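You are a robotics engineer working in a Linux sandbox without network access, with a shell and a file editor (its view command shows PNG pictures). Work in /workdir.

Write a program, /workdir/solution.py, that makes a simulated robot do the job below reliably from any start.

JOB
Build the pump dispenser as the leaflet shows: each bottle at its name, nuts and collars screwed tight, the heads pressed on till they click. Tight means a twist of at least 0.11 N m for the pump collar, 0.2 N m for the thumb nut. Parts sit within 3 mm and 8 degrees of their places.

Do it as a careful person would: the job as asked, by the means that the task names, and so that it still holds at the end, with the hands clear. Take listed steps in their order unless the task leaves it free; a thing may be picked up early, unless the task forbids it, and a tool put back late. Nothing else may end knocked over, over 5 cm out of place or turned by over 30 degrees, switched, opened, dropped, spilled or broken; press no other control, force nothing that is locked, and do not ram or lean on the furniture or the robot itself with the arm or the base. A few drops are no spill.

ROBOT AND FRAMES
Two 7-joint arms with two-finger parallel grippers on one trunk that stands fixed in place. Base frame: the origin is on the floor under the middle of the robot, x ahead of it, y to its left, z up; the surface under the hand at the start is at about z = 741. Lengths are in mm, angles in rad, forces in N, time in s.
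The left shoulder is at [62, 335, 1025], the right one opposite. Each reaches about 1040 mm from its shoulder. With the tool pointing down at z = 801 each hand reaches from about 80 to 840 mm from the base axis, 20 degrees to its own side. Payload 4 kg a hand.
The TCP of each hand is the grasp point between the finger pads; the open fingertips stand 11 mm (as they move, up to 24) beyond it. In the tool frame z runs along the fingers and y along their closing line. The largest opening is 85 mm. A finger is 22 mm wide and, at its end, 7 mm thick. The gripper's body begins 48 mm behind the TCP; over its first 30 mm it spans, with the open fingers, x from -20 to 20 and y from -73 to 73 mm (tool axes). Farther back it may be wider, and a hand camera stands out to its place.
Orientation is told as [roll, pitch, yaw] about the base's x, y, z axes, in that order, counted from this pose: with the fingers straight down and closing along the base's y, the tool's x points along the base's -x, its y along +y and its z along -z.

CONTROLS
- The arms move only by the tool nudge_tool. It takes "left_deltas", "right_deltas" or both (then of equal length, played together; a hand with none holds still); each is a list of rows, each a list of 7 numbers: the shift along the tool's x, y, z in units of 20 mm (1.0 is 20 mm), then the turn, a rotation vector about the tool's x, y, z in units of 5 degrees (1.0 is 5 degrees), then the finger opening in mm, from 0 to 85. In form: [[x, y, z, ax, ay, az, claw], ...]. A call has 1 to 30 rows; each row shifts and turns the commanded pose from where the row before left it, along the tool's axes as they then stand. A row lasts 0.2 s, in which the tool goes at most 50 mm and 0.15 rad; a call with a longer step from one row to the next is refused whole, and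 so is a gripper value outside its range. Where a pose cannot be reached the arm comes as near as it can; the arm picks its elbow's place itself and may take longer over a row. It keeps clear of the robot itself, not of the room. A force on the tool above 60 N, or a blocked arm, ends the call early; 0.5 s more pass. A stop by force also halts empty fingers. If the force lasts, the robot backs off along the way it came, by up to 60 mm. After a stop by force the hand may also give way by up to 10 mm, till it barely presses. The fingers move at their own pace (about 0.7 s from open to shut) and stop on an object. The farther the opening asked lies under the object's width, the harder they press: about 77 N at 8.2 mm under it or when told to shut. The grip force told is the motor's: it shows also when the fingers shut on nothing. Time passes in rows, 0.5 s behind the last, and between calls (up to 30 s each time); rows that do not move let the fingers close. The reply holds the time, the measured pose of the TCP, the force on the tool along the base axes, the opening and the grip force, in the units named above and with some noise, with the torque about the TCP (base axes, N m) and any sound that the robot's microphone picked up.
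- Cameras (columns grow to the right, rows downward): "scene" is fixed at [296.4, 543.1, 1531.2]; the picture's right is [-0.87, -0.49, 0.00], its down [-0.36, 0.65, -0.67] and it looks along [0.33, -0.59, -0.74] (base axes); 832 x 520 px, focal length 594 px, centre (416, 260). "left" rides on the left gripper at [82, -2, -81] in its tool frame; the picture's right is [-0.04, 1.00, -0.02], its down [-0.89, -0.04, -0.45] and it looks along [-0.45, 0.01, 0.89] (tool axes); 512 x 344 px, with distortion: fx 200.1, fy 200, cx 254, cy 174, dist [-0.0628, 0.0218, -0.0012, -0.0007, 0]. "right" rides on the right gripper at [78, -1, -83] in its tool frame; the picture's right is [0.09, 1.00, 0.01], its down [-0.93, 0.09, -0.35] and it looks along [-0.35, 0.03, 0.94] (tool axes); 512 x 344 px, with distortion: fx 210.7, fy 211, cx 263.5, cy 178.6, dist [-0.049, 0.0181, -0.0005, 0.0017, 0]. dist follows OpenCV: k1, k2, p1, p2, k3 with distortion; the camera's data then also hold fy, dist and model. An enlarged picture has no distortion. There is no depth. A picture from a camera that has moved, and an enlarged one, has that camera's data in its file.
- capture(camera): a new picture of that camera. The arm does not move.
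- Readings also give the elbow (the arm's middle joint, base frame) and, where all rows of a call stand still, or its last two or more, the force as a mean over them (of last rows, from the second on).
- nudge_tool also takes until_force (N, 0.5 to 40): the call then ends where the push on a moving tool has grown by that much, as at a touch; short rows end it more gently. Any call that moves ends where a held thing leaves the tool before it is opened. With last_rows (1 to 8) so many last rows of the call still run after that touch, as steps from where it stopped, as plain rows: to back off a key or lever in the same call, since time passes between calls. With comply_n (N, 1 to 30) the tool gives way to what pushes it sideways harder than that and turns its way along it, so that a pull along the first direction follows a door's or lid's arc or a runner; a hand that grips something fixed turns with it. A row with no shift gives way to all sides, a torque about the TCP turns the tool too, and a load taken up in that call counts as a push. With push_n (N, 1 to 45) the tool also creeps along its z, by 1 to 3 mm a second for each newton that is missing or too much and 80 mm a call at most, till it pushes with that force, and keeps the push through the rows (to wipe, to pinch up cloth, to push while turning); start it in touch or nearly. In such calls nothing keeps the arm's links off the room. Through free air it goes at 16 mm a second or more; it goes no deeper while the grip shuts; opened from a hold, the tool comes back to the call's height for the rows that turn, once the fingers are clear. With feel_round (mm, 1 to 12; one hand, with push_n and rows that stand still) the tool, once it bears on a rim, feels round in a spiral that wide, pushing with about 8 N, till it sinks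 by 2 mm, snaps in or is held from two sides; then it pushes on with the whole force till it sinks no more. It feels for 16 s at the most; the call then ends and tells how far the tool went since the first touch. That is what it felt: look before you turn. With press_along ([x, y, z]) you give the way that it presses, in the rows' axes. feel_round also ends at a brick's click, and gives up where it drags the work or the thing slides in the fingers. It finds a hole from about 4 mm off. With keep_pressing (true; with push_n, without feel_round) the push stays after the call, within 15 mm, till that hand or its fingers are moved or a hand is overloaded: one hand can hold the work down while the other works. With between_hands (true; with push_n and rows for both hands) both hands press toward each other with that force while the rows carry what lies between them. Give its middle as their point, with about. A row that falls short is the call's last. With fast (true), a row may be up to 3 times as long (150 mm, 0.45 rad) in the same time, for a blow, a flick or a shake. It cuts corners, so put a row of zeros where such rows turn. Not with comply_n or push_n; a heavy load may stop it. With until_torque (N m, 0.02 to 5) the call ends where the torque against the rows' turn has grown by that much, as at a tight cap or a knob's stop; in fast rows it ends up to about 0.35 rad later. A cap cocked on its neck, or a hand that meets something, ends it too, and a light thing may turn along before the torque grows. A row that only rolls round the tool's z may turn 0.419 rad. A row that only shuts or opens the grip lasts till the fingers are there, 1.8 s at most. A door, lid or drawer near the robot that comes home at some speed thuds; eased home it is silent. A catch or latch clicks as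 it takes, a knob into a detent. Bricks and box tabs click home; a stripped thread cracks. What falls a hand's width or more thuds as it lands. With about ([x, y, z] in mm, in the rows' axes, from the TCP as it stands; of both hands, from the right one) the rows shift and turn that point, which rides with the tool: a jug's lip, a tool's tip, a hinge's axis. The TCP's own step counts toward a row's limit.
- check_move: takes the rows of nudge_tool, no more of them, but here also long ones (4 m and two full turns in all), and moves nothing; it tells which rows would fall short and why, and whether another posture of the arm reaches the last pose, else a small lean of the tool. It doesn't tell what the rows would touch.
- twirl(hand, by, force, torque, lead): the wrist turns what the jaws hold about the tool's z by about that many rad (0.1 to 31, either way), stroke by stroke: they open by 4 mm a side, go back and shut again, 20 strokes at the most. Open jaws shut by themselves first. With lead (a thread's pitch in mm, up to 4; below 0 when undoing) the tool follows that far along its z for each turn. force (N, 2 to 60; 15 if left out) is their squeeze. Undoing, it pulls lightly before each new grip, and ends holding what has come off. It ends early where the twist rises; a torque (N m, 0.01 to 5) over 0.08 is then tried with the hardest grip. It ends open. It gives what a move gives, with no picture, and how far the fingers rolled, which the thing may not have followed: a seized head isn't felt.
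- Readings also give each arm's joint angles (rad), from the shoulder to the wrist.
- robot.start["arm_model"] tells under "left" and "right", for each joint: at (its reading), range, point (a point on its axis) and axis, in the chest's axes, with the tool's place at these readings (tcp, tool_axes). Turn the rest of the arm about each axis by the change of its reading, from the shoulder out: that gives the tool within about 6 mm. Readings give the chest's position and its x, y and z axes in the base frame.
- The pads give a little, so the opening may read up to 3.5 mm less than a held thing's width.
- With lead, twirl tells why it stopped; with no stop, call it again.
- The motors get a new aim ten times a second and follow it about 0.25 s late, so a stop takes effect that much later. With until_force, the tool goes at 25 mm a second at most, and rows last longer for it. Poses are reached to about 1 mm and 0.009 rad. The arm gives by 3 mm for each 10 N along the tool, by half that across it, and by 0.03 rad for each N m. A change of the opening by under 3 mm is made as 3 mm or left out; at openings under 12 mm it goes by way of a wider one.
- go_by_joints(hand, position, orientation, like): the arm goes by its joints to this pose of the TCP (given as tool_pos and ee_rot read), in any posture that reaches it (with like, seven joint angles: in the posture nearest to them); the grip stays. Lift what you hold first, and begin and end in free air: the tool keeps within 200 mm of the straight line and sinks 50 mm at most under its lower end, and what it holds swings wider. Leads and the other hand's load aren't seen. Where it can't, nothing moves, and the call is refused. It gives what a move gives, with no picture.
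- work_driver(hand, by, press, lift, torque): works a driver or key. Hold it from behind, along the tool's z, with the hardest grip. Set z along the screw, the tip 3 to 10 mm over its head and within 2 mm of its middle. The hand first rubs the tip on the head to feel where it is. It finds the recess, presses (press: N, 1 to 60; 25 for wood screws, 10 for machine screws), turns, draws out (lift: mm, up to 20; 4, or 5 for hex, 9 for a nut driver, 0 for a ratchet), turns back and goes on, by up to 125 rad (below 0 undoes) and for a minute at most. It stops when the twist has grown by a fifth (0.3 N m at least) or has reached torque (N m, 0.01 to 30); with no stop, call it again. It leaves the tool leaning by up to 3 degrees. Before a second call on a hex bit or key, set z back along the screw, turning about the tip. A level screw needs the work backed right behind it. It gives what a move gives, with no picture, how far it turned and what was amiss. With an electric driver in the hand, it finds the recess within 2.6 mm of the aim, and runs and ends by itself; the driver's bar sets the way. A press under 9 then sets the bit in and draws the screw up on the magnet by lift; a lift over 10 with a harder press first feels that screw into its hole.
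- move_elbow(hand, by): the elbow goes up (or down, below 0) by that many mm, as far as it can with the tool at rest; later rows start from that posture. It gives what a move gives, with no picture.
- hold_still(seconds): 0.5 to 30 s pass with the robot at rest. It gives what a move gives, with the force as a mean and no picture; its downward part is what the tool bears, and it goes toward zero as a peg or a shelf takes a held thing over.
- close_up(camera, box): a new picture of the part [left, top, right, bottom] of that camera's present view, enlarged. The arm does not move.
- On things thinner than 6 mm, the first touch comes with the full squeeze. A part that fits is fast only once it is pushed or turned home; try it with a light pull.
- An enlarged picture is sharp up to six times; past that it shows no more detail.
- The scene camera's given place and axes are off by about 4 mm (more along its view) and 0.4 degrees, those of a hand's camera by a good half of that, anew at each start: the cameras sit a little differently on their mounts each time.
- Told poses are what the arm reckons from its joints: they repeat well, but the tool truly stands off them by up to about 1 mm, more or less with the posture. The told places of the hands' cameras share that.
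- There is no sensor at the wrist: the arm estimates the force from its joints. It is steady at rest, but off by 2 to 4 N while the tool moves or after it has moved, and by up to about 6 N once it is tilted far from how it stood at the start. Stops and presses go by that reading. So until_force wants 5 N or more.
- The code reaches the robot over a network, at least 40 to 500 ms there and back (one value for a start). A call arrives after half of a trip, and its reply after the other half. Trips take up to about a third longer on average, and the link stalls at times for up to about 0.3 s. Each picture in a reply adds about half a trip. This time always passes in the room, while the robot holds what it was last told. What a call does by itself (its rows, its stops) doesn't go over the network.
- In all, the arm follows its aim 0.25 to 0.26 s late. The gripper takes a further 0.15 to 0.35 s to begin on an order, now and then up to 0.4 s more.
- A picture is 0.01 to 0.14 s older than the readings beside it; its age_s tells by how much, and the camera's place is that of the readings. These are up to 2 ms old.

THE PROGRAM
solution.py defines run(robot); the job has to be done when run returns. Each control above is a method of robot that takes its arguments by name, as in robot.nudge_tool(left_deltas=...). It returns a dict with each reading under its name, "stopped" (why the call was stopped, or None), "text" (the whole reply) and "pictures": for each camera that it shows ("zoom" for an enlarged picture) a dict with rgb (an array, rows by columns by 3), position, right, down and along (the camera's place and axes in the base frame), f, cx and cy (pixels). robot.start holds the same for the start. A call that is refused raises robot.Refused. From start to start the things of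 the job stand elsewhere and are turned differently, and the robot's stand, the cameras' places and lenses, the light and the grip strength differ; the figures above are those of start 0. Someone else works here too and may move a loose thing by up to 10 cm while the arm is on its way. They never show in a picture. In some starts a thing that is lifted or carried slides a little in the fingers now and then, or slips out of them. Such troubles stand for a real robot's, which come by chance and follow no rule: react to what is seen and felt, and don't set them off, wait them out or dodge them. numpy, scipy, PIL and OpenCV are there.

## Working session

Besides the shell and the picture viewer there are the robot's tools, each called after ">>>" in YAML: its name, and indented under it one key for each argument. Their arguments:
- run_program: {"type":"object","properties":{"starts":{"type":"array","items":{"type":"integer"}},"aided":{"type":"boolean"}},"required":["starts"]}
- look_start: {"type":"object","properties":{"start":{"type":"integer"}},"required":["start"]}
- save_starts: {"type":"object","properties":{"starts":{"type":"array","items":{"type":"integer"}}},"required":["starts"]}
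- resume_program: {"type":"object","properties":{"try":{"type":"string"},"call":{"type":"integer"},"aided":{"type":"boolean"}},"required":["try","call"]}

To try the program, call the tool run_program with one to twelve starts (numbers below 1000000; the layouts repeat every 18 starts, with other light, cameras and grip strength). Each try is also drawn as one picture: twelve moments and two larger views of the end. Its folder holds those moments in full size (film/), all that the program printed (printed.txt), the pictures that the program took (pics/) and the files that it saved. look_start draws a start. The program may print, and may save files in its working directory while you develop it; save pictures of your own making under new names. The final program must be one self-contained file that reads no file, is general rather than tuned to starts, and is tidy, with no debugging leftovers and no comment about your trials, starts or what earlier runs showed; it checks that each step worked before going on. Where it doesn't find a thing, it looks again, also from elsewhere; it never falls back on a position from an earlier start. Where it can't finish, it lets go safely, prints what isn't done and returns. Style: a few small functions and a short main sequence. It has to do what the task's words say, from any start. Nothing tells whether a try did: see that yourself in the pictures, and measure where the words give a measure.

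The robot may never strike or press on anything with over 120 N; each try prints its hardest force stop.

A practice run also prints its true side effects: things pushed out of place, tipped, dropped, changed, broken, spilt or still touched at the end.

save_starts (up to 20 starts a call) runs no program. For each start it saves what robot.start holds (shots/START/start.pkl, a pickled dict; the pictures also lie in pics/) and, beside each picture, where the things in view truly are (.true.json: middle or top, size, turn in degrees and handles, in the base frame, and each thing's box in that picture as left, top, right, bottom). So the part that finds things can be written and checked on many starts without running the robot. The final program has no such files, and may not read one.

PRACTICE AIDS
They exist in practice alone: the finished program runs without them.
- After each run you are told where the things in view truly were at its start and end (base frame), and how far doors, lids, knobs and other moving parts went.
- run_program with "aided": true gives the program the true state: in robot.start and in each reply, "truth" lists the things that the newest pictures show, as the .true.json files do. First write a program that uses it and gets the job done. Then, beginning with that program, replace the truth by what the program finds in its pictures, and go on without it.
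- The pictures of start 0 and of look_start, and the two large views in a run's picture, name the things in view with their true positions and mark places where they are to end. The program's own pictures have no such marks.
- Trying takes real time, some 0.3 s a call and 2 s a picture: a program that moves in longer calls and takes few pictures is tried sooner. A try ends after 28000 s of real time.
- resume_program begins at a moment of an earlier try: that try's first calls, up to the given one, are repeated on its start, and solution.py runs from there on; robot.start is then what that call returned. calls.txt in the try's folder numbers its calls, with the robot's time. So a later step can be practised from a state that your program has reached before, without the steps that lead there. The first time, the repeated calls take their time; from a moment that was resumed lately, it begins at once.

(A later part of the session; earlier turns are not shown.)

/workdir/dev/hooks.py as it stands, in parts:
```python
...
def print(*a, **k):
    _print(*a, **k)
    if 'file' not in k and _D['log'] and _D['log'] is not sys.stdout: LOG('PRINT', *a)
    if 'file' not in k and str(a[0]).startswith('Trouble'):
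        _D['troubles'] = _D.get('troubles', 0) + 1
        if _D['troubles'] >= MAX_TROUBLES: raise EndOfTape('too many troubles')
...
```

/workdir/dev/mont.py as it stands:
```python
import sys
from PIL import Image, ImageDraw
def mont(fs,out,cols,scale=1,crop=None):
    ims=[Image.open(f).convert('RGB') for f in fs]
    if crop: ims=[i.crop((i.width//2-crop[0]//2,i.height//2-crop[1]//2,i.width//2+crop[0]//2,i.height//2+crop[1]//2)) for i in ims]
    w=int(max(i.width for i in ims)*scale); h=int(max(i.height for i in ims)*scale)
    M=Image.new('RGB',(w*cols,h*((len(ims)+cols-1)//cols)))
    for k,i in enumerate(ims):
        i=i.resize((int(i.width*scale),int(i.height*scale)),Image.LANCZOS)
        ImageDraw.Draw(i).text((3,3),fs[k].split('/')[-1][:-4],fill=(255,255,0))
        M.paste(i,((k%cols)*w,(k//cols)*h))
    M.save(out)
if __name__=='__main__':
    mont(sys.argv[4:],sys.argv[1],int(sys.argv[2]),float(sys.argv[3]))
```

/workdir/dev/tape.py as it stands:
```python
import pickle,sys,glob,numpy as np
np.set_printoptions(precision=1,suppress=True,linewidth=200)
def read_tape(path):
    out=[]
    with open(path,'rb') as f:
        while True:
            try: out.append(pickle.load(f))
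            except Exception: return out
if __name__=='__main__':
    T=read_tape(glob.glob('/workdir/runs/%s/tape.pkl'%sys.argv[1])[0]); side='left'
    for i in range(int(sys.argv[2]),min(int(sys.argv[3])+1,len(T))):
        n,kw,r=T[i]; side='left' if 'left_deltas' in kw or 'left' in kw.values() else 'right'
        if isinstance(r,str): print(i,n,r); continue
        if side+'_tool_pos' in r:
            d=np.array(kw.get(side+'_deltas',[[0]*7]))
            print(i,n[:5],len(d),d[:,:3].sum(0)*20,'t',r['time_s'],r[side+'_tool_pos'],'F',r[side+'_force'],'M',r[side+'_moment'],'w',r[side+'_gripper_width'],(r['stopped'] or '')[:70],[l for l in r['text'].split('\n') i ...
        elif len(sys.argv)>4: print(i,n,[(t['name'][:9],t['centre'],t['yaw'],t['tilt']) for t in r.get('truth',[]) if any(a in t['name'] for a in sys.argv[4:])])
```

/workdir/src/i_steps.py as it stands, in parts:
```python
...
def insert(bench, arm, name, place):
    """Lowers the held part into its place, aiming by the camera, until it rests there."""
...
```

View /workdir/runs/028_start1/film.png

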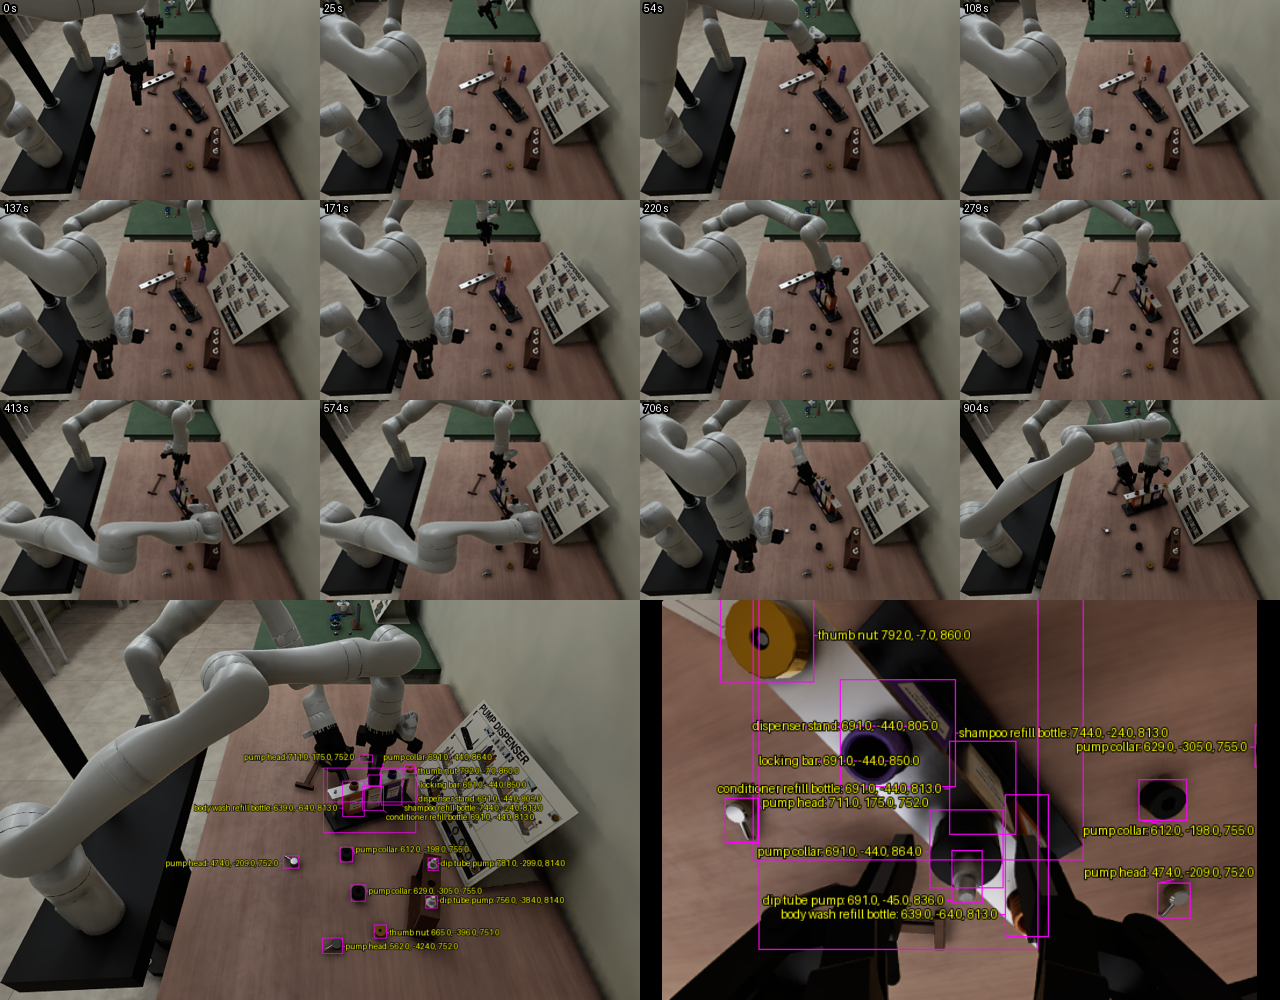

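```bash
cd /workdir && python3 - <<'EOF'
import sys; sys.path.insert(0,'/workdir/dev')
from tape import *
T=read_tape('/workdir/runs/028_start1/tape.pkl')
print([l for l in T[171][2]['text'].split('\n') if not l.startswith(('left_','right_','chest'))])
for i,(n,kw,r) in enumerate(T):
    if 171<=i<=262 and n[0] in 'nt': print(i,n[:5],r['left_tool_pos'],np.degrees(r['left_ee_rot']),r['left_gripper_width'],r['left_grip_force'],r['left_moment'],[T[j][2]['left_moment'][2] for j in range(i+1,i+6) if T[j][0]=='hold_still'])
EOF
grep -h '@' runs/02[1-4]_start11/printed.txt | cut -c1-520
```

```text
['time_s: 516.0', 'fingers rolled: 5.62', 'strokes: 4', 'stopped: the twist at the wrist rose to the torque asked for']
171 twirl [656.1, 60.8, 882.3] [ 0.7  0.1 52.4] 36.0 0.1 [-0.05, -0.09, -0.01] [-0.02, -0.02, -0.03]
173 nudge [655.8, 60.1, 882.3] [  0.1  -1.  144.4] 36.0 0.0 [-0.12, -0.16, -0.01] [-0.02, -0.02, -0.03, -0.02, -0.02]
179 nudge [655.7, 59.8, 882.4] [  0.1  -0.9 144.2] 24.8 68.5 [-0.27, -0.38, 0.24] [0.06, -0.36, 0.1, 0.07, -0.1]
185 nudge [656.3, 60.3, 882.4] [  0.1  -0.9 143.7] 24.8 68.8 [-0.37, -0.2, 0.49] [-0.07, 0.23, -0.23, 0.12, -0.27]
192 nudge [656.2, 60.3, 882.4] [  0.1  -1.1 142.8] 24.8 68.8 [-0.32, 0.15, 0.22] [-0.09, 0.21, 0.15, 0.03, -0.38]
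199 nudge [656.2, 60.4, 882.3] [  0.   -0.9 141.7] 24.5 68.5 [-0.33, 0.04, 0.35] [0.15, -0.28, 0.27, -0.29, -0.04]
206 nudge [656.8, 60.7, 882.3] [  0.   -0.9 140. ] 24.5 68.8 [-0.03, 0.02, 0.36] [0.36, 0.26, 0.3, -0.12, -0.21]
213 nudge [656.6, 60.8, 882.3] [  0.   -0.8 137.9] 24.5 68.6 [0.03, -0.22, 0.49] [-0.02, -0.14, -0.17, -0.27, -0.33]
220 nudge [656.7, 61.2, 882.3] [  0.   -0.7 134.1] 23.9 69.1 [0.03, 0.05, 0.4] [0.11, 0.26, 0.14, 0.14, -0.02]
227 nudge [656.8, 61.0, 882.3] [  0.   -0.7 126.3] 23.2 68.9 [0.36, -0.01, 0.4] [0.39, 0.5, 0.03, 0.26, 0.06]
234 nudge [658.1, 61.3, 882.4] [  0.2  -0.7 110.5] 23.2 68.6 [0.16, -0.38, 0.62] [0.36, 0.1, 0.14, 0.03, 0.24]
241 nudge [658.2, 60.9, 882.4] [ 0.3 -0.6 95.2] 23.2 69.0 [-0.26, -0.43, 0.8] [0.66, 0.32, 0.5, 0.16, 0.45]
248 nudge [659.0, 61.7, 882.8] [ 0.2 -0.7 79.7] 23.6 68.5 [0.39, -0.12, 0.98] [0.58, 0.53, 0.46, 0.34, 0.29]
255 nudge [659.5, 61.6, 883.3] [ 0.2 -0.3 63.6] 23.9 68.3 [0.09, -0.36, 1.05] [0.75, 0.54, 0.5, 0.72, 0.4]
262 nudge [656.0, 60.1, 882.5] [ 0.8  0.1 61. ] 36.7 0.0 [0.02, -0.19, 0.02] []
0.00@-33/-88 -0.11@-28/-88 0.00@-23/-88 0.06@-26/-88 0.10@-28/-88 0.07@-30/-88 0.07@-33/-88 0.11@-35/-88 0.08@-38/-88 0.06@-40/-88 0.10@-43/-88 0.11@-45/-88 0.15@-48/-88 0.25@-50/-88 0.78@-52/-88 1.27@-52/-88 1.23@-52/-88 1.08@-52/-88 1.05@-52/-88 0.86@-52/-88 0.83@-52/-88 0.73@-52/-88 0.74@-52/-88 0.84@-52/-88 1.18@-52/-88 1.24@-53/-88 1.32@-53/-88
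0.63@84/-87 0.71@84/-87 0.22@84/-87 0.39@84/-87 0.51@84/-87 0.01@84/-87 0.28@84/-88 0.43@84/-88 0.51@84/-88 0.51@84/-88 0.35@84/-88 0.06@84/-88 0.09@84/-88 0.11@85/-88 0.22@85/-88 0.25@85/-88 0.02@85/-88 -0.04@85/-88 0.01@85/-88 0.16@85/-88
0.00@-17/-88 -0.03@3/-88 0.10@23/-88
0.07@-49/-97 0.04@-49/-97 0.03@-48/-97 -0.03@-48/-97 0.00@-47/-97 -0.01@-47/-97 -0.02@-47/-97 0.02@-46/-97 0.03@-45/-97
0.06@-25/-97 0.13@-5/-97 0.13@15/-97
0.22@-50/-107 0.20@-50/-107 0.21@-49/-107 0.15@-49/-107 0.11@-48/-107 0.12@-47/-107 0.12@-47/-107 0.11@-47/-107 0.08@-46/-107
0.20@-47/-107 0.15@-48/-107 0.22@-49/-107 0.24@-50/-107 0.21@-51/-107 0.21@-52/-107 0.47@-52/-107 0.77@-52/-108 0.79@-52/-109 0.78@-52/-110 0.80@-52/-111 0.81@-52/-112
0.13@-51/-112 0.13@-50/-112 0.12@-50/-112 0.12@-49/-112 0.08@-49/-112 0.06@-48/-112 0.00@-48/-112 0.00@-47/-112 0.00@-47/-112
0.09@84/-112 0.01@85/-112 0.09@85/-112 0.03@85/-112 0.08@85/-112 0.72@83/-112 1.02@80/-112 0.36@77/-113 0.80@73/-113 0.68@70/-113 0.35@69/-116 0.81@68/-118 0.73@67/-119 0.72@67/-119 0.55@67/-119 0.43@67/-119 0.30@67/-119 0.27@67/-119 0.56@67/-119 0.30@67/-122 0.83@67/-125 0.78@66/-128 0.79@66/-132 0.69@67/-136 0.12@66/-139 0.72@66/-143 0.26@65/-146
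0.13@-36/1/-88 0.18@-35/1/-88 0.15@-33/1/-88 0.11@-30/1/-88 0.06@-30/2/-88 0.07@-27/2/-88 0.07@-26/2/-88 0.09@-23/2/-88 0.15@-24/1/-88 0.20@-25/0/-88 0.19@-27/0/-88 0.24@-29/0/-88 0.21@-31/0/-88 0.28@-33/0/-88 0.29@-35/0/-88 0.27@-36/-1/-88 0.33@-38/-1/-88 0.29@-40/-1/-88 0.32@-42/-1/-88 0.30@-44/-1/-88 0.22@-46/-1/-88 0.22@-48/-1/-88 0.16@-50/-1/-88 0.59@-51/-1/-88 0.23@-50/-1/-88 0.04@-50/-1/-88 0.06@-50/0/-88 0.05@-50/1/-88 -0.02@-50/2/-88 -0.05@-49/2/-88 -0.04@-48/2/-88 -0.09@-47/2/-88 -0.10@-46/2/-88 -0.10@-45
0.02@-49/2/-94 -0.01@-49/2/-94 -0.01@-47/2/-94 -0.01@-46/2/-94 0.00@-46/2/-94 0.01@-45/2/-94 -0.03@-43/2/-94 -0.04@-43/2/-94 -0.07@-42/2/-94 -0.03@-41/2/-94 -0.03@-39/2/-94 -0.02@-38/2/-94 -0.05@-37/2/-94 -0.05@-36/2/-94 0.03@-37/2/-94 0.00@-37/1/-94 0.01@-37/0/-94 0.09@-37/-1/-94 0.11@-38/-1/-94 0.10@-39/-1/-94 0.12@-40/-1/-94 0.14@-41/-1/-94 0.17@-42/-1/-94 0.19@-43/-1/-94 0.24@-44/-1/-94 0.21@-45/-1/-94 0.20@-46/-1/-94 0.19@-47/-1/-94 0.23@-48/-1/-94 0.23@-49/-1/-94
```

```bash
cd /workdir
python3 dev/mont.py /tmp/a.png 3 1 runs/028_start1/dbg/0{271,278,281,283,291,300,303,305,318}*; grep 'true in' runs/028_start1/log.txt | tail -4
```

```text
 278  640.1       true in tool [-8.3  0.5 61.2] yaw -51 tilt 0
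 281  646.8       true in tool [-8.6  0.3 61.5] yaw -51 tilt 0
 300  675.5       true in tool [ 0.3  0.3 19.6] yaw -89 tilt 0
 303  681.7       true in tool [-0.4  0.3 20.2] yaw -89 tilt 0
```

View /tmp/a.png

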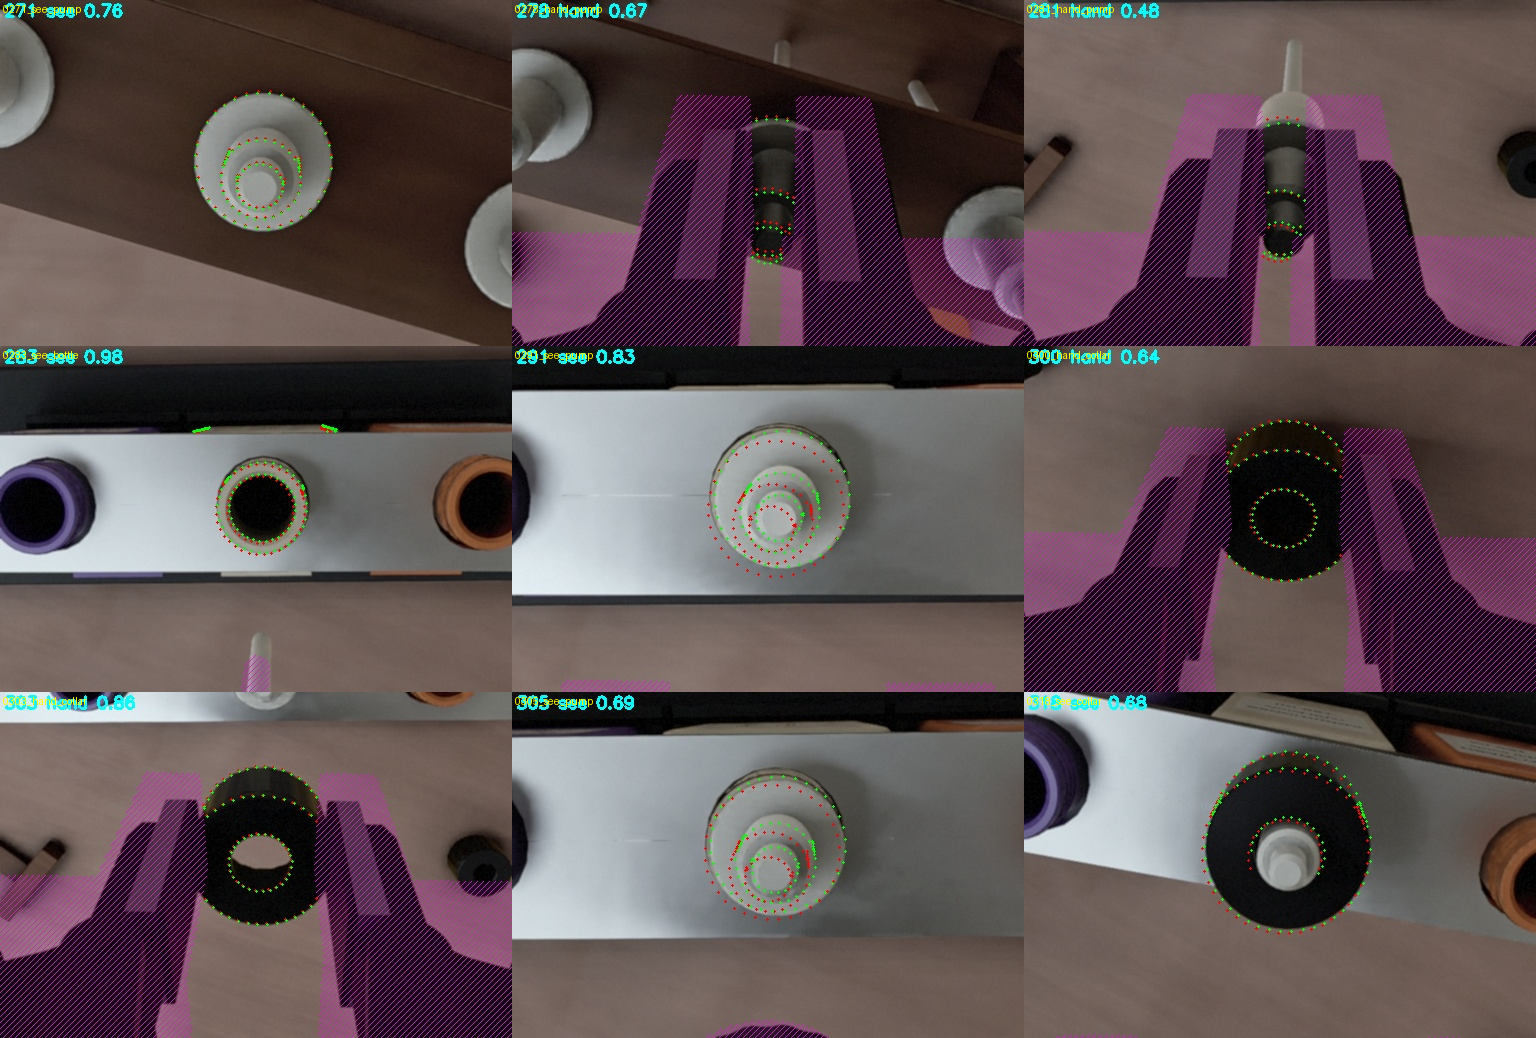

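```bash
cd /workdir && wc -l src/*.py dev/* && ls
```

```text
      70 src/a_geometry.py
     213 src/b_shapes.py
      97 src/c_views.py
      80 src/d_fit.py
     154 src/e_find.py
     140 src/f_arm.py
     215 src/g_plan.py
     108 src/h_look.py
     224 src/i_steps.py
      19 dev/an1.py
      38 dev/an2.py
      23 dev/an3.py
      42 dev/arm0.py
      40 dev/base0.py
       5 dev/build.sh
  229177 dev/cal0.pkl
      14 dev/e1.py
      10 dev/e10.py
      19 dev/e11.py
      26 dev/e12.py
      23 dev/e13.py
      18 dev/e2.py
       6 dev/e3.py
      27 dev/e4.py
      15 dev/e5.py
      11 dev/e6.py
      29 dev/e7.py
      31 dev/e8.py
      14 dev/e9.py
       8 dev/ed.py
       2 dev/exp.sh
       2 dev/exp11.py
      19 dev/exp_base.py
  224367 dev/geo0.pkl
       0 dev/geo0E.pkl
      27 dev/geo1.py
      37 dev/geo2.py
     129 dev/hooks.py
      28 dev/lib.py
      14 dev/mkexp.py
      14 dev/mont.py
      14 dev/plan_view.py
      35 dev/sim_plan.py
      14 dev/t1.py
      16 dev/t2.py
      12 dev/t3.py
       9 dev/t4.py
      10 dev/t5.py
      17 dev/tape.py
       7 dev/tr.py
       4 dev/x_oldreach.py
      17 dev/x_torque.py
  455690 total
data
dev
pics
runs
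shots
solution.py
src
start0
```

```bash
cd /workdir && cat src/a_geometry.py src/b_shapes.py src/c_views.py
```

```text
"""Builds the pump dispenser: bottles, locking bar, thumb nuts, pumps, collars and heads.

Poses are 4 x 4 matrices in the base frame, lengths are in mm and angles in rad.
"""
import itertools
from collections import namedtuple
from functools import lru_cache

import cv2
import numpy as np
from scipy.optimize import least_squares
from scipy.spatial.transform import Rotation


class Trouble(Exception):
    """A step did not work out; it may be tried again."""


# ---------------------------------------------------------------- poses

def frame(at=(0, 0, 0), turn=(0, 0, 0)):
    pose = np.eye(4)
    pose[:3, :3], pose[:3, 3] = Rotation.from_rotvec(turn).as_matrix(), at
    return pose


def upright(at, yaw=0.0):
    return frame(at, (0, 0, yaw))


def hand_pose(at, yaw, tilt=0.0):
    """Fingers down, the camera on the side `yaw`, the fingertips swung that way by `tilt`."""
    return upright(at, yaw) @ frame(turn=(0, -tilt, 0)) @ frame(turn=(np.pi, 0, 0))


def shifted(pose, by):
    return frame(by) @ pose


def raised(pose, by):
    return shifted(pose, (0, 0, by))


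def apply(pose, points):
    return np.asarray(points, float) @ pose[:3, :3].T + pose[:3, 3]


def turn_of(pose):
    return Rotation.from_matrix(pose[:3, :3]).as_rotvec()


def heading(vector):
    return np.arctan2(vector[1], vector[0])


def wrapped(angle):
    return (angle + np.pi) % (2 * np.pi) - np.pi


def length(vectors):
    return np.linalg.norm(vectors, axis=-1)


def unit(vectors):
    return vectors / (length(vectors)[..., None] + 1e-12)


inverse = np.linalg.inv


# ---------------------------------------------------------------- shapes

Prism = namedtuple("Prism", "x y half_x half_y corner low high")
# solids take up room; rims are level outlines, the plainest first; sides show upright contours
Shape = namedtuple("Shape", "solids rims sides")


def disc(radius, low, high=None, x=0, y=0):
    return Prism(x, y, radius, radius, radius, low, low if high is None else high)


def block(half_x, half_y, low, high=None, x=0, y=0, corner=0):
    return Prism(x, y, half_x, half_y, corner, low, low if high is None else high)


POCKETS, POSTS, RACK_HOLES = (-60, 0, 60), (-116, 116), (-48, 0, 48)
TAGS = [block(18.1, 5, 14, x=x, y=-34.2) for x in POCKETS]
COLUMNS = [disc(radius, low, high, x=x) for x in POSTS for radius, low, high in ((6.5, 14, 108.5), (3, 108.5, 128.3))]
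BAR_FACE = [block(132, 19, 8)] + [disc(13, 8, x=x) for x in POCKETS] + [disc(3.7, 8, x=x) for x in POSTS]
SHAPES = {
    "stand": Shape([block(135, 42.5, 0, 13), block(88.6, 24.6, 13, 28)] + COLUMNS,
                   TAGS + [block(135, 42.5, 13, corner=1)]
                   + [block(*size, x=x) for x in POCKETS for size in ((28.6, 24.6, 30), (23.6, 19.6, 28))]
                   + [disc(radius, z, x=x) for x in POSTS for radius, z in ((6.5, 108.5), (2, 129.3))], COLUMNS),
    "bottle": Shape([block(23, 19, 0, 93, corner=2.5), disc(11.7, 93, 119.2)],
                    [disc(8.7, 119.2), disc(11.7, 119.5), block(22.7, 18.7, 93, corner=2.5)],
                    [block(23, 19, 2, 91, corner=2.5), disc(11.8, 95, 119)]),
    "bar": Shape([block(132, 19, 0, 8)], BAR_FACE + [block(132, 19, 0)], []),
    "nut": Shape([disc(13.5, 4, 13.7), disc(8, 0, 4)],
                 [disc(13.1, 14), disc(3.75, 14), disc(13.4, 4)], [disc(13.5, 4, 13.5)]),
    "pump": Shape([disc(2.5, 0, 70), disc(7.5, 62, 97), disc(11.5, 97, 98.4), disc(6, 98, 118), disc(3.5, 118, 124.2)],
                  [disc(11.5, 98.4), disc(6, 118), disc(3.3, 124.4)], [disc(6, 99, 117.5), disc(3.5, 118.5, 124)]),
    "collar": Shape([disc(16.5, 0, 20.6)], [disc(16.45, 20.6), disc(7.25, 21), disc(16.5, 0)], [disc(16.5, 0, 20)]),
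    "head": Shape([disc(11.4, 0, 14), disc(9.5, 14, 16), block(2.4, 13, 5, 11.5, y=-23)],
                  [disc(9.5, 16), disc(11.4, 14), block(2.4, 11.5, 11.5, y=-23)], []),
    "rack": Shape([block(80, 19.5, 0, 109), block(80, 32, 0, 6)], [], []),
    "leaflet": Shape([block(200, 150, -200, 0, y=150)], [], []),
    "twirl": Shape([disc(35, 0, 45), disc(76, 45, 100), disc(112, 95, 500)], [], []),
}


@lru_cache(maxsize=None)
def outline(prism, spacing):
    """Points along a prism's lower outline, and the outward normals there."""
    points, normals = [], []
    core = np.array([prism.half_x, prism.half_y, 0]) - [prism.corner, prism.corner, 0]
    for quarter in range(4):
        out, along = np.round(upright((0, 0, 0), quarter * np.pi / 2)[:3, :2].T)
        count = int(np.ceil(abs(core @ along) / spacing))
        for t in (np.arange(count) * 2 + 1) / max(count, 1) - 1:
            points.append(core * (out + t * along))
            normals.append(out)
        count = int(np.ceil(np.sqrt(prism.corner) * 5 / spacing))
        for angle in (np.arange(count) + 0.5) / max(count, 1) * np.pi / 2:
            points.append(core * (out + along))
            normals.append(out * np.cos(angle) + along * np.sin(angle))
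    normals = np.array(normals)
    return points + normals * prism.corner + [prism.x, prism.y, prism.low], normals


@lru_cache(maxsize=None)
def skin(kind):
    """Points all round a shape."""
    return np.vstack([outline(solid, 3.0)[0] + (0, 0, z) for solid in SHAPES[kind].solids
                      for z in np.linspace(0, solid.high - solid.low, int(solid.high - solid.low) // 12 + 2)])


def distance_to(prisms, points):
    """Signed distance from points to the nearest of some prisms."""
    nearest = np.full(points.shape[:-1], np.inf)
    for p in prisms:
        x = abs(points[..., 0] - p.x) - p.half_x + p.corner
        y = abs(points[..., 1] - p.y) - p.half_y + p.corner
        z = abs(points[..., 2] - (p.low + p.high) / 2) - (p.high - p.low) / 2
        across = np.where((x > 0) & (y > 0), np.hypot(x, y), np.maximum(x, y)) - p.corner
        nearest = np.minimum(nearest, np.where((across > 0) & (z > 0), np.hypot(across, z), np.maximum(across, z)))
    return nearest


class Thing(namedtuple("Thing", "kind pose scale")):
    """A shape at a pose. All parts of one kit share their scale."""

    @property
    def at(self):
        return self.pose[:3, 3]

    @property
    def yaw(self):
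        return heading(self.pose[:, 0])

    @property
    def middle(self):
        return self.point((0, 0, skin(self.kind)[:, 2].max() / 2))

    @property
    def face(self):
        return self.point((0, 0, SHAPES[self.kind].rims[0].low))

    @property
    def span(self):
        return np.ptp(self.point(skin(self.kind))[:, :2], axis=0).max()

    @property
    def lean(self):
        return np.arccos(np.clip(self.pose[2, 2], -1, 1))

    def posed(self, pose):
        return self._replace(pose=pose)

    def turned(self, yaw):
        return self.posed(upright(self.middle, yaw) @ shifted(self.pose, -self.middle))

    def point(self, local):
        return apply(self.pose, np.multiply(local, self.scale))

    def distance(self, points):
        local = (points - self.at) @ self.pose[:3, :3] / self.scale
        return distance_to(SHAPES[self.kind].solids, local) * self.scale

    def gap(self, points, limit=30.0):
        """For each row of points the distance of the nearest, or `limit` if that is less."""
        local = (points - self.at) @ self.pose[:3, :3] / self.scale
        near = ((local > skin(self.kind).min(0) - limit) & (local < skin(self.kind).max(0) + limit)).all(-1)
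        gaps = np.full(near.shape, float(limit))
        gaps[near] = distance_to(SHAPES[self.kind].solids, local[near]) * self.scale
        return gaps.min(-1, initial=limit)

    def edges(self, eye, others=(), spacing=2.0):
        """Points on the edges that can be seen from `eye` and the edges' directions, in the shape's frame."""
        shape, eye_here = SHAPES[self.kind], apply(inverse(self.pose), eye) / self.scale
        points, ways = [], []
        for rim in shape.rims:
            along, normals = outline(rim, spacing)
            points.append(along)
            ways.append(np.cross((0, 0, 1), normals))
        for side in shape.sides:
            along, normals = outline(side._replace(corner=max(side.corner, 0.1)), 0.5)
            facing = ((eye_here - along) * normals).sum(1) > 0
            rise = np.outer(np.arange(spacing / 2, side.high - side.low, spacing * 1.5), (0, 0, 1))
            for foot in along[facing != np.roll(facing, 1)]:
                points.append(foot + rise)
                ways.append(unit(rise))
        points, ways = np.vstack(points), np.vstack(ways)
        spots = self.point(points)
        sight = spots[:, None] + unit(eye - spots)[:, None] * (np.arange(1, 24)[:, None] ** 1.6 * 0.8)
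        seen = self.distance(sight).min(1) > -0.3
        for other in others:
            seen &= other.distance(sight[:, 1:]).min(1) > 0.5
        return points[seen], ways[seen]


def fingertip(opening):
    """How far the fingertips stand beyond the TCP."""
    return np.sqrt(57.15 ** 2 - (opening / 2 - 6) ** 2) - 33


def hand_boxes(opening):
    """The hand as boxes in the tool frame, by two opposite corners. Its camera sees the first five."""
    tip, gap = fingertip(opening), opening / 2
    finger = [((-11, gap, tip - 42), (11, gap + 8, tip)), ((-15, gap - 2, tip - 72), (15, gap + 30, tip - 40))]
    body = [((-20, -73, -100), (20, 73, -48)), ((-42, -44, -340), (42, 44, -92)), ((-58, -21, -120), (-30, 21, -78)),
            ((64, -24, -118), (108, 24, -74)), ((40, -46, -170), (76, 46, -135))]
    return np.array(finger + [np.multiply(box, (1, -1, 1)) for box in finger] + body)


SHAPES["hand"] = Shape([block(*abs(b - a)[:2] / 2, a[2], b[2], *(a + b)[:2] / 2) for a, b in hand_boxes(0)], [], [])


@lru_cache(maxsize=None)
def hand_points(opening):
    """Points all round the hand in the tool frame, with a margin that grows away from the fingertips."""
    points = []
    for box in hand_boxes(opening):
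        spacing, margin = (np.interp(box[1, 2], (-90, -20, 0), values) for values in ((18, 11, 5), (6, 1, 0)))
        low, high = box.min(0) - margin, box.max(0) + margin
        grid = np.array(list(itertools.product(*(np.linspace(a, b, int((b - a) / spacing) + 2)
                                                 for a, b in zip(low, high)))))
        points.append(grid[((grid == low) | (grid == high)).any(1)])
    return np.vstack(points)


# ---------------------------------------------------------------- the kit

# places, seat: where the part ends on the stand; stroke: how far above that it rests before it is screwed or
# pressed; entry: how far above that it is free; width, floor: where the fingers hold it and how low they may go;
# sides: from which sides, in degrees, the camera may look on; turns: the yaws that it may end with;
# base: the part that it goes onto
Part = namedtuple("Part", "places seat stroke entry width floor sides turns base")
ANY = tuple(range(0, 360, 15))
PARTS = {
    "bottle": Part(POCKETS, 14, 0, 16, 23.6, 98, ANY, (0, 180), ()),
    "bar": Part((0,), 108.5, 0, 25.5, 38, 0.5, (0, 180), (0, 180), ()),
    "nut": Part(POSTS, 116.5, 6.3, 6.5, 27, 2, ANY, ANY, ()),
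    "pump": Part(POCKETS, 37, 0, 97, 12, 101.5, ANY, ANY, ("bottle",)),
    "collar": Part(POCKETS, 117.5, 10.2, 34.3, 33, 6, ANY, ANY, ("pump",)),
    "head": Part(POCKETS, 152.6, 6.6, 3, 22.8, 2, (70, 80, 90, 100, 110, 250, 260, 270, 280, 290), (0,), ("collar",)),
}
STEPS = [(f"{kind} {number}", kind, place) for kind, part in PARTS.items() for number, place in enumerate(part.places, 1)]
Thread = namedtuple("Thread", "pitch torque")
THREADS = {"nut": Thread(1.0, 0.4), "collar": Thread(3.0, 0.25)}


def grip_on(thing, side, tilt, shallow=0.0):
    """The tool's pose in the frame of a part that it holds."""
    part = PARTS[thing.kind]
    tip = apply(upright((0, 0, 0), side), (6 * np.sin(tilt), 0, part.floor * thing.scale + 11 * abs(np.sin(tilt))))
    return hand_pose(tip, side, tilt) @ frame((0, 0, -fingertip(width_of(thing)) - shallow))


def width_of(thing):
    return round(PARTS[thing.kind].width * thing.scale)


# ---------------------------------------------------------------- pictures

class View:
    """A picture without distortion, with the camera's pose and what the hand hides in it."""

    def __init__(self, picture, mount_error):
        self.told = np.eye(4)
        self.told[:3] = np.transpose([picture[k] for k in ("right", "down", "along", "position")])
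        self.pose = self.told @ mount_error
        self.f, self.middle = picture["f"], np.array([picture["cx"], picture["cy"]]) - 0.5
        self.rgb = np.asarray(picture["rgb"], np.uint8)
        self.open = np.ones(self.rgb.shape[:2], np.uint8)
        if "dist" in picture:
            self.straighten(picture["fy"], np.asarray(picture["dist"], float))
        self.tone = cv2.GaussianBlur(np.sqrt(self.rgb.astype(np.float32) + 4), (0, 0), 0.7)

    def straighten(self, fy, dist):
        cx, cy = self.middle
        lens, plain = ([[self.f, 0, cx], [0, f, cy], [0, 0, 1]] for f in (fy, self.f))
        maps = cv2.initUndistortRectifyMap(np.array(lens), dist, None, np.array(plain),
                                           self.open.shape[::-1], cv2.CV_32FC1)
        self.rgb = cv2.remap(self.rgb, *maps, cv2.INTER_CUBIC, borderMode=cv2.BORDER_REPLICATE)
        self.open = cv2.remap(self.open, *maps, cv2.INTER_NEAREST)

    @property
    def eye(self):
        return self.pose[:3, 3]

    def project(self, points):
        local = (points - self.eye) @ self.pose[:3, :3]
        return self.middle + self.f * local[..., :2] / np.maximum(local[..., 2:], 1e-3)

    def hide(self, points):
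        hull = cv2.convexHull(np.clip(self.project(points), -9e3, 9e3).astype(np.int32))
        cv2.fillConvexPoly(self.open, hull, 0)
        cv2.polylines(self.open, [hull], True, 0, 5)

    def shows(self, pixels):
        return sample(self.open, pixels, cv2.INTER_NEAREST, cv2.BORDER_CONSTANT) > 0


def sample(image, pixels, how=cv2.INTER_LINEAR, border=cv2.BORDER_REPLICATE):
    grid = np.clip(pixels, -9e3, 9e3).astype(np.float32).reshape(len(pixels), -1, 2)
    return cv2.remap(image, grid, None, how, borderMode=border).reshape(pixels.shape[:-1] + image.shape[2:])


def features(view):
    """Rays, in the camera's frame, to the marked spots of a picture, and what these look like."""
    sift = cv2.SIFT_create(1500, contrastThreshold=0.008, enable_precise_upscale=True)
    spots, looks = sift.detectAndCompute(cv2.cvtColor(view.rgb, cv2.COLOR_RGB2GRAY),
                                         cv2.erode(view.open, np.ones((9, 9))))
    flat = (np.array([spot.pt for spot in spots]) - view.middle) / view.f
    return unit(np.c_[flat, np.ones(len(flat))]), looks


def shared_spots(views):
    """For each spot seen twice: the numbers of the two views, and the two rays."""
    found = [features(view) for view in views]
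    numbers, rays = [], []
    for i, j in itertools.combinations(range(len(views)), 2):
        if length(views[i].eye - views[j].eye) > 30:
            for best, second in cv2.BFMatcher().knnMatch(found[i][1], found[j][1], k=2):
                if best.distance < 0.8 * second.distance:
                    numbers.append((i, j))
                    rays.append((found[i][0][best.queryIdx], found[j][0][best.trainIdx]))
    return np.array(numbers), np.array(rays)


def crossings(cameras, numbers, rays):
    """Where each pair of rays meets, and by what angle the two miss each other."""
    a, b = np.einsum("nkij,nkj->kni", cameras[numbers][..., :3, :3], rays)
    eyes = cameras[numbers][..., :3, 3]
    base, across = eyes[:, 1] - eyes[:, 0], np.cross(a, b)
    miss = (across * base).sum(1) / np.hypot(length(np.cross(a, base)), length(np.cross(b, base)))
    far = (np.cross(base, b) * across).sum(1) / (across ** 2).sum(1)
    return eyes[:, 0] + far[:, None] * a, miss


def calibrate(views):
    """The error of a hand camera's told pose, and the points in the room that its views share."""
    told = np.array([view.told for view in views])
    numbers, rays = shared_spots(views)
    points, miss = crossings(told, numbers, rays)
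    good = (abs(miss) < 0.03) & (abs(points[:, 2] - 830) < 170)
    numbers, rays = numbers[good], rays[good]

    def misfit(x):
        miss = crossings(told @ frame(x[:3], x[3:] / 500), numbers, rays)[1]
        return np.r_[miss / 0.0012, x / 10]

    x = least_squares(misfit, np.zeros(6), loss="soft_l1").x
    x = least_squares(misfit, x, loss="cauchy").x
    error = frame(x[:3], x[3:] / 500)
    points, miss = crossings(told @ error, numbers, rays)
    return error, points[abs(miss) < 0.002]
```

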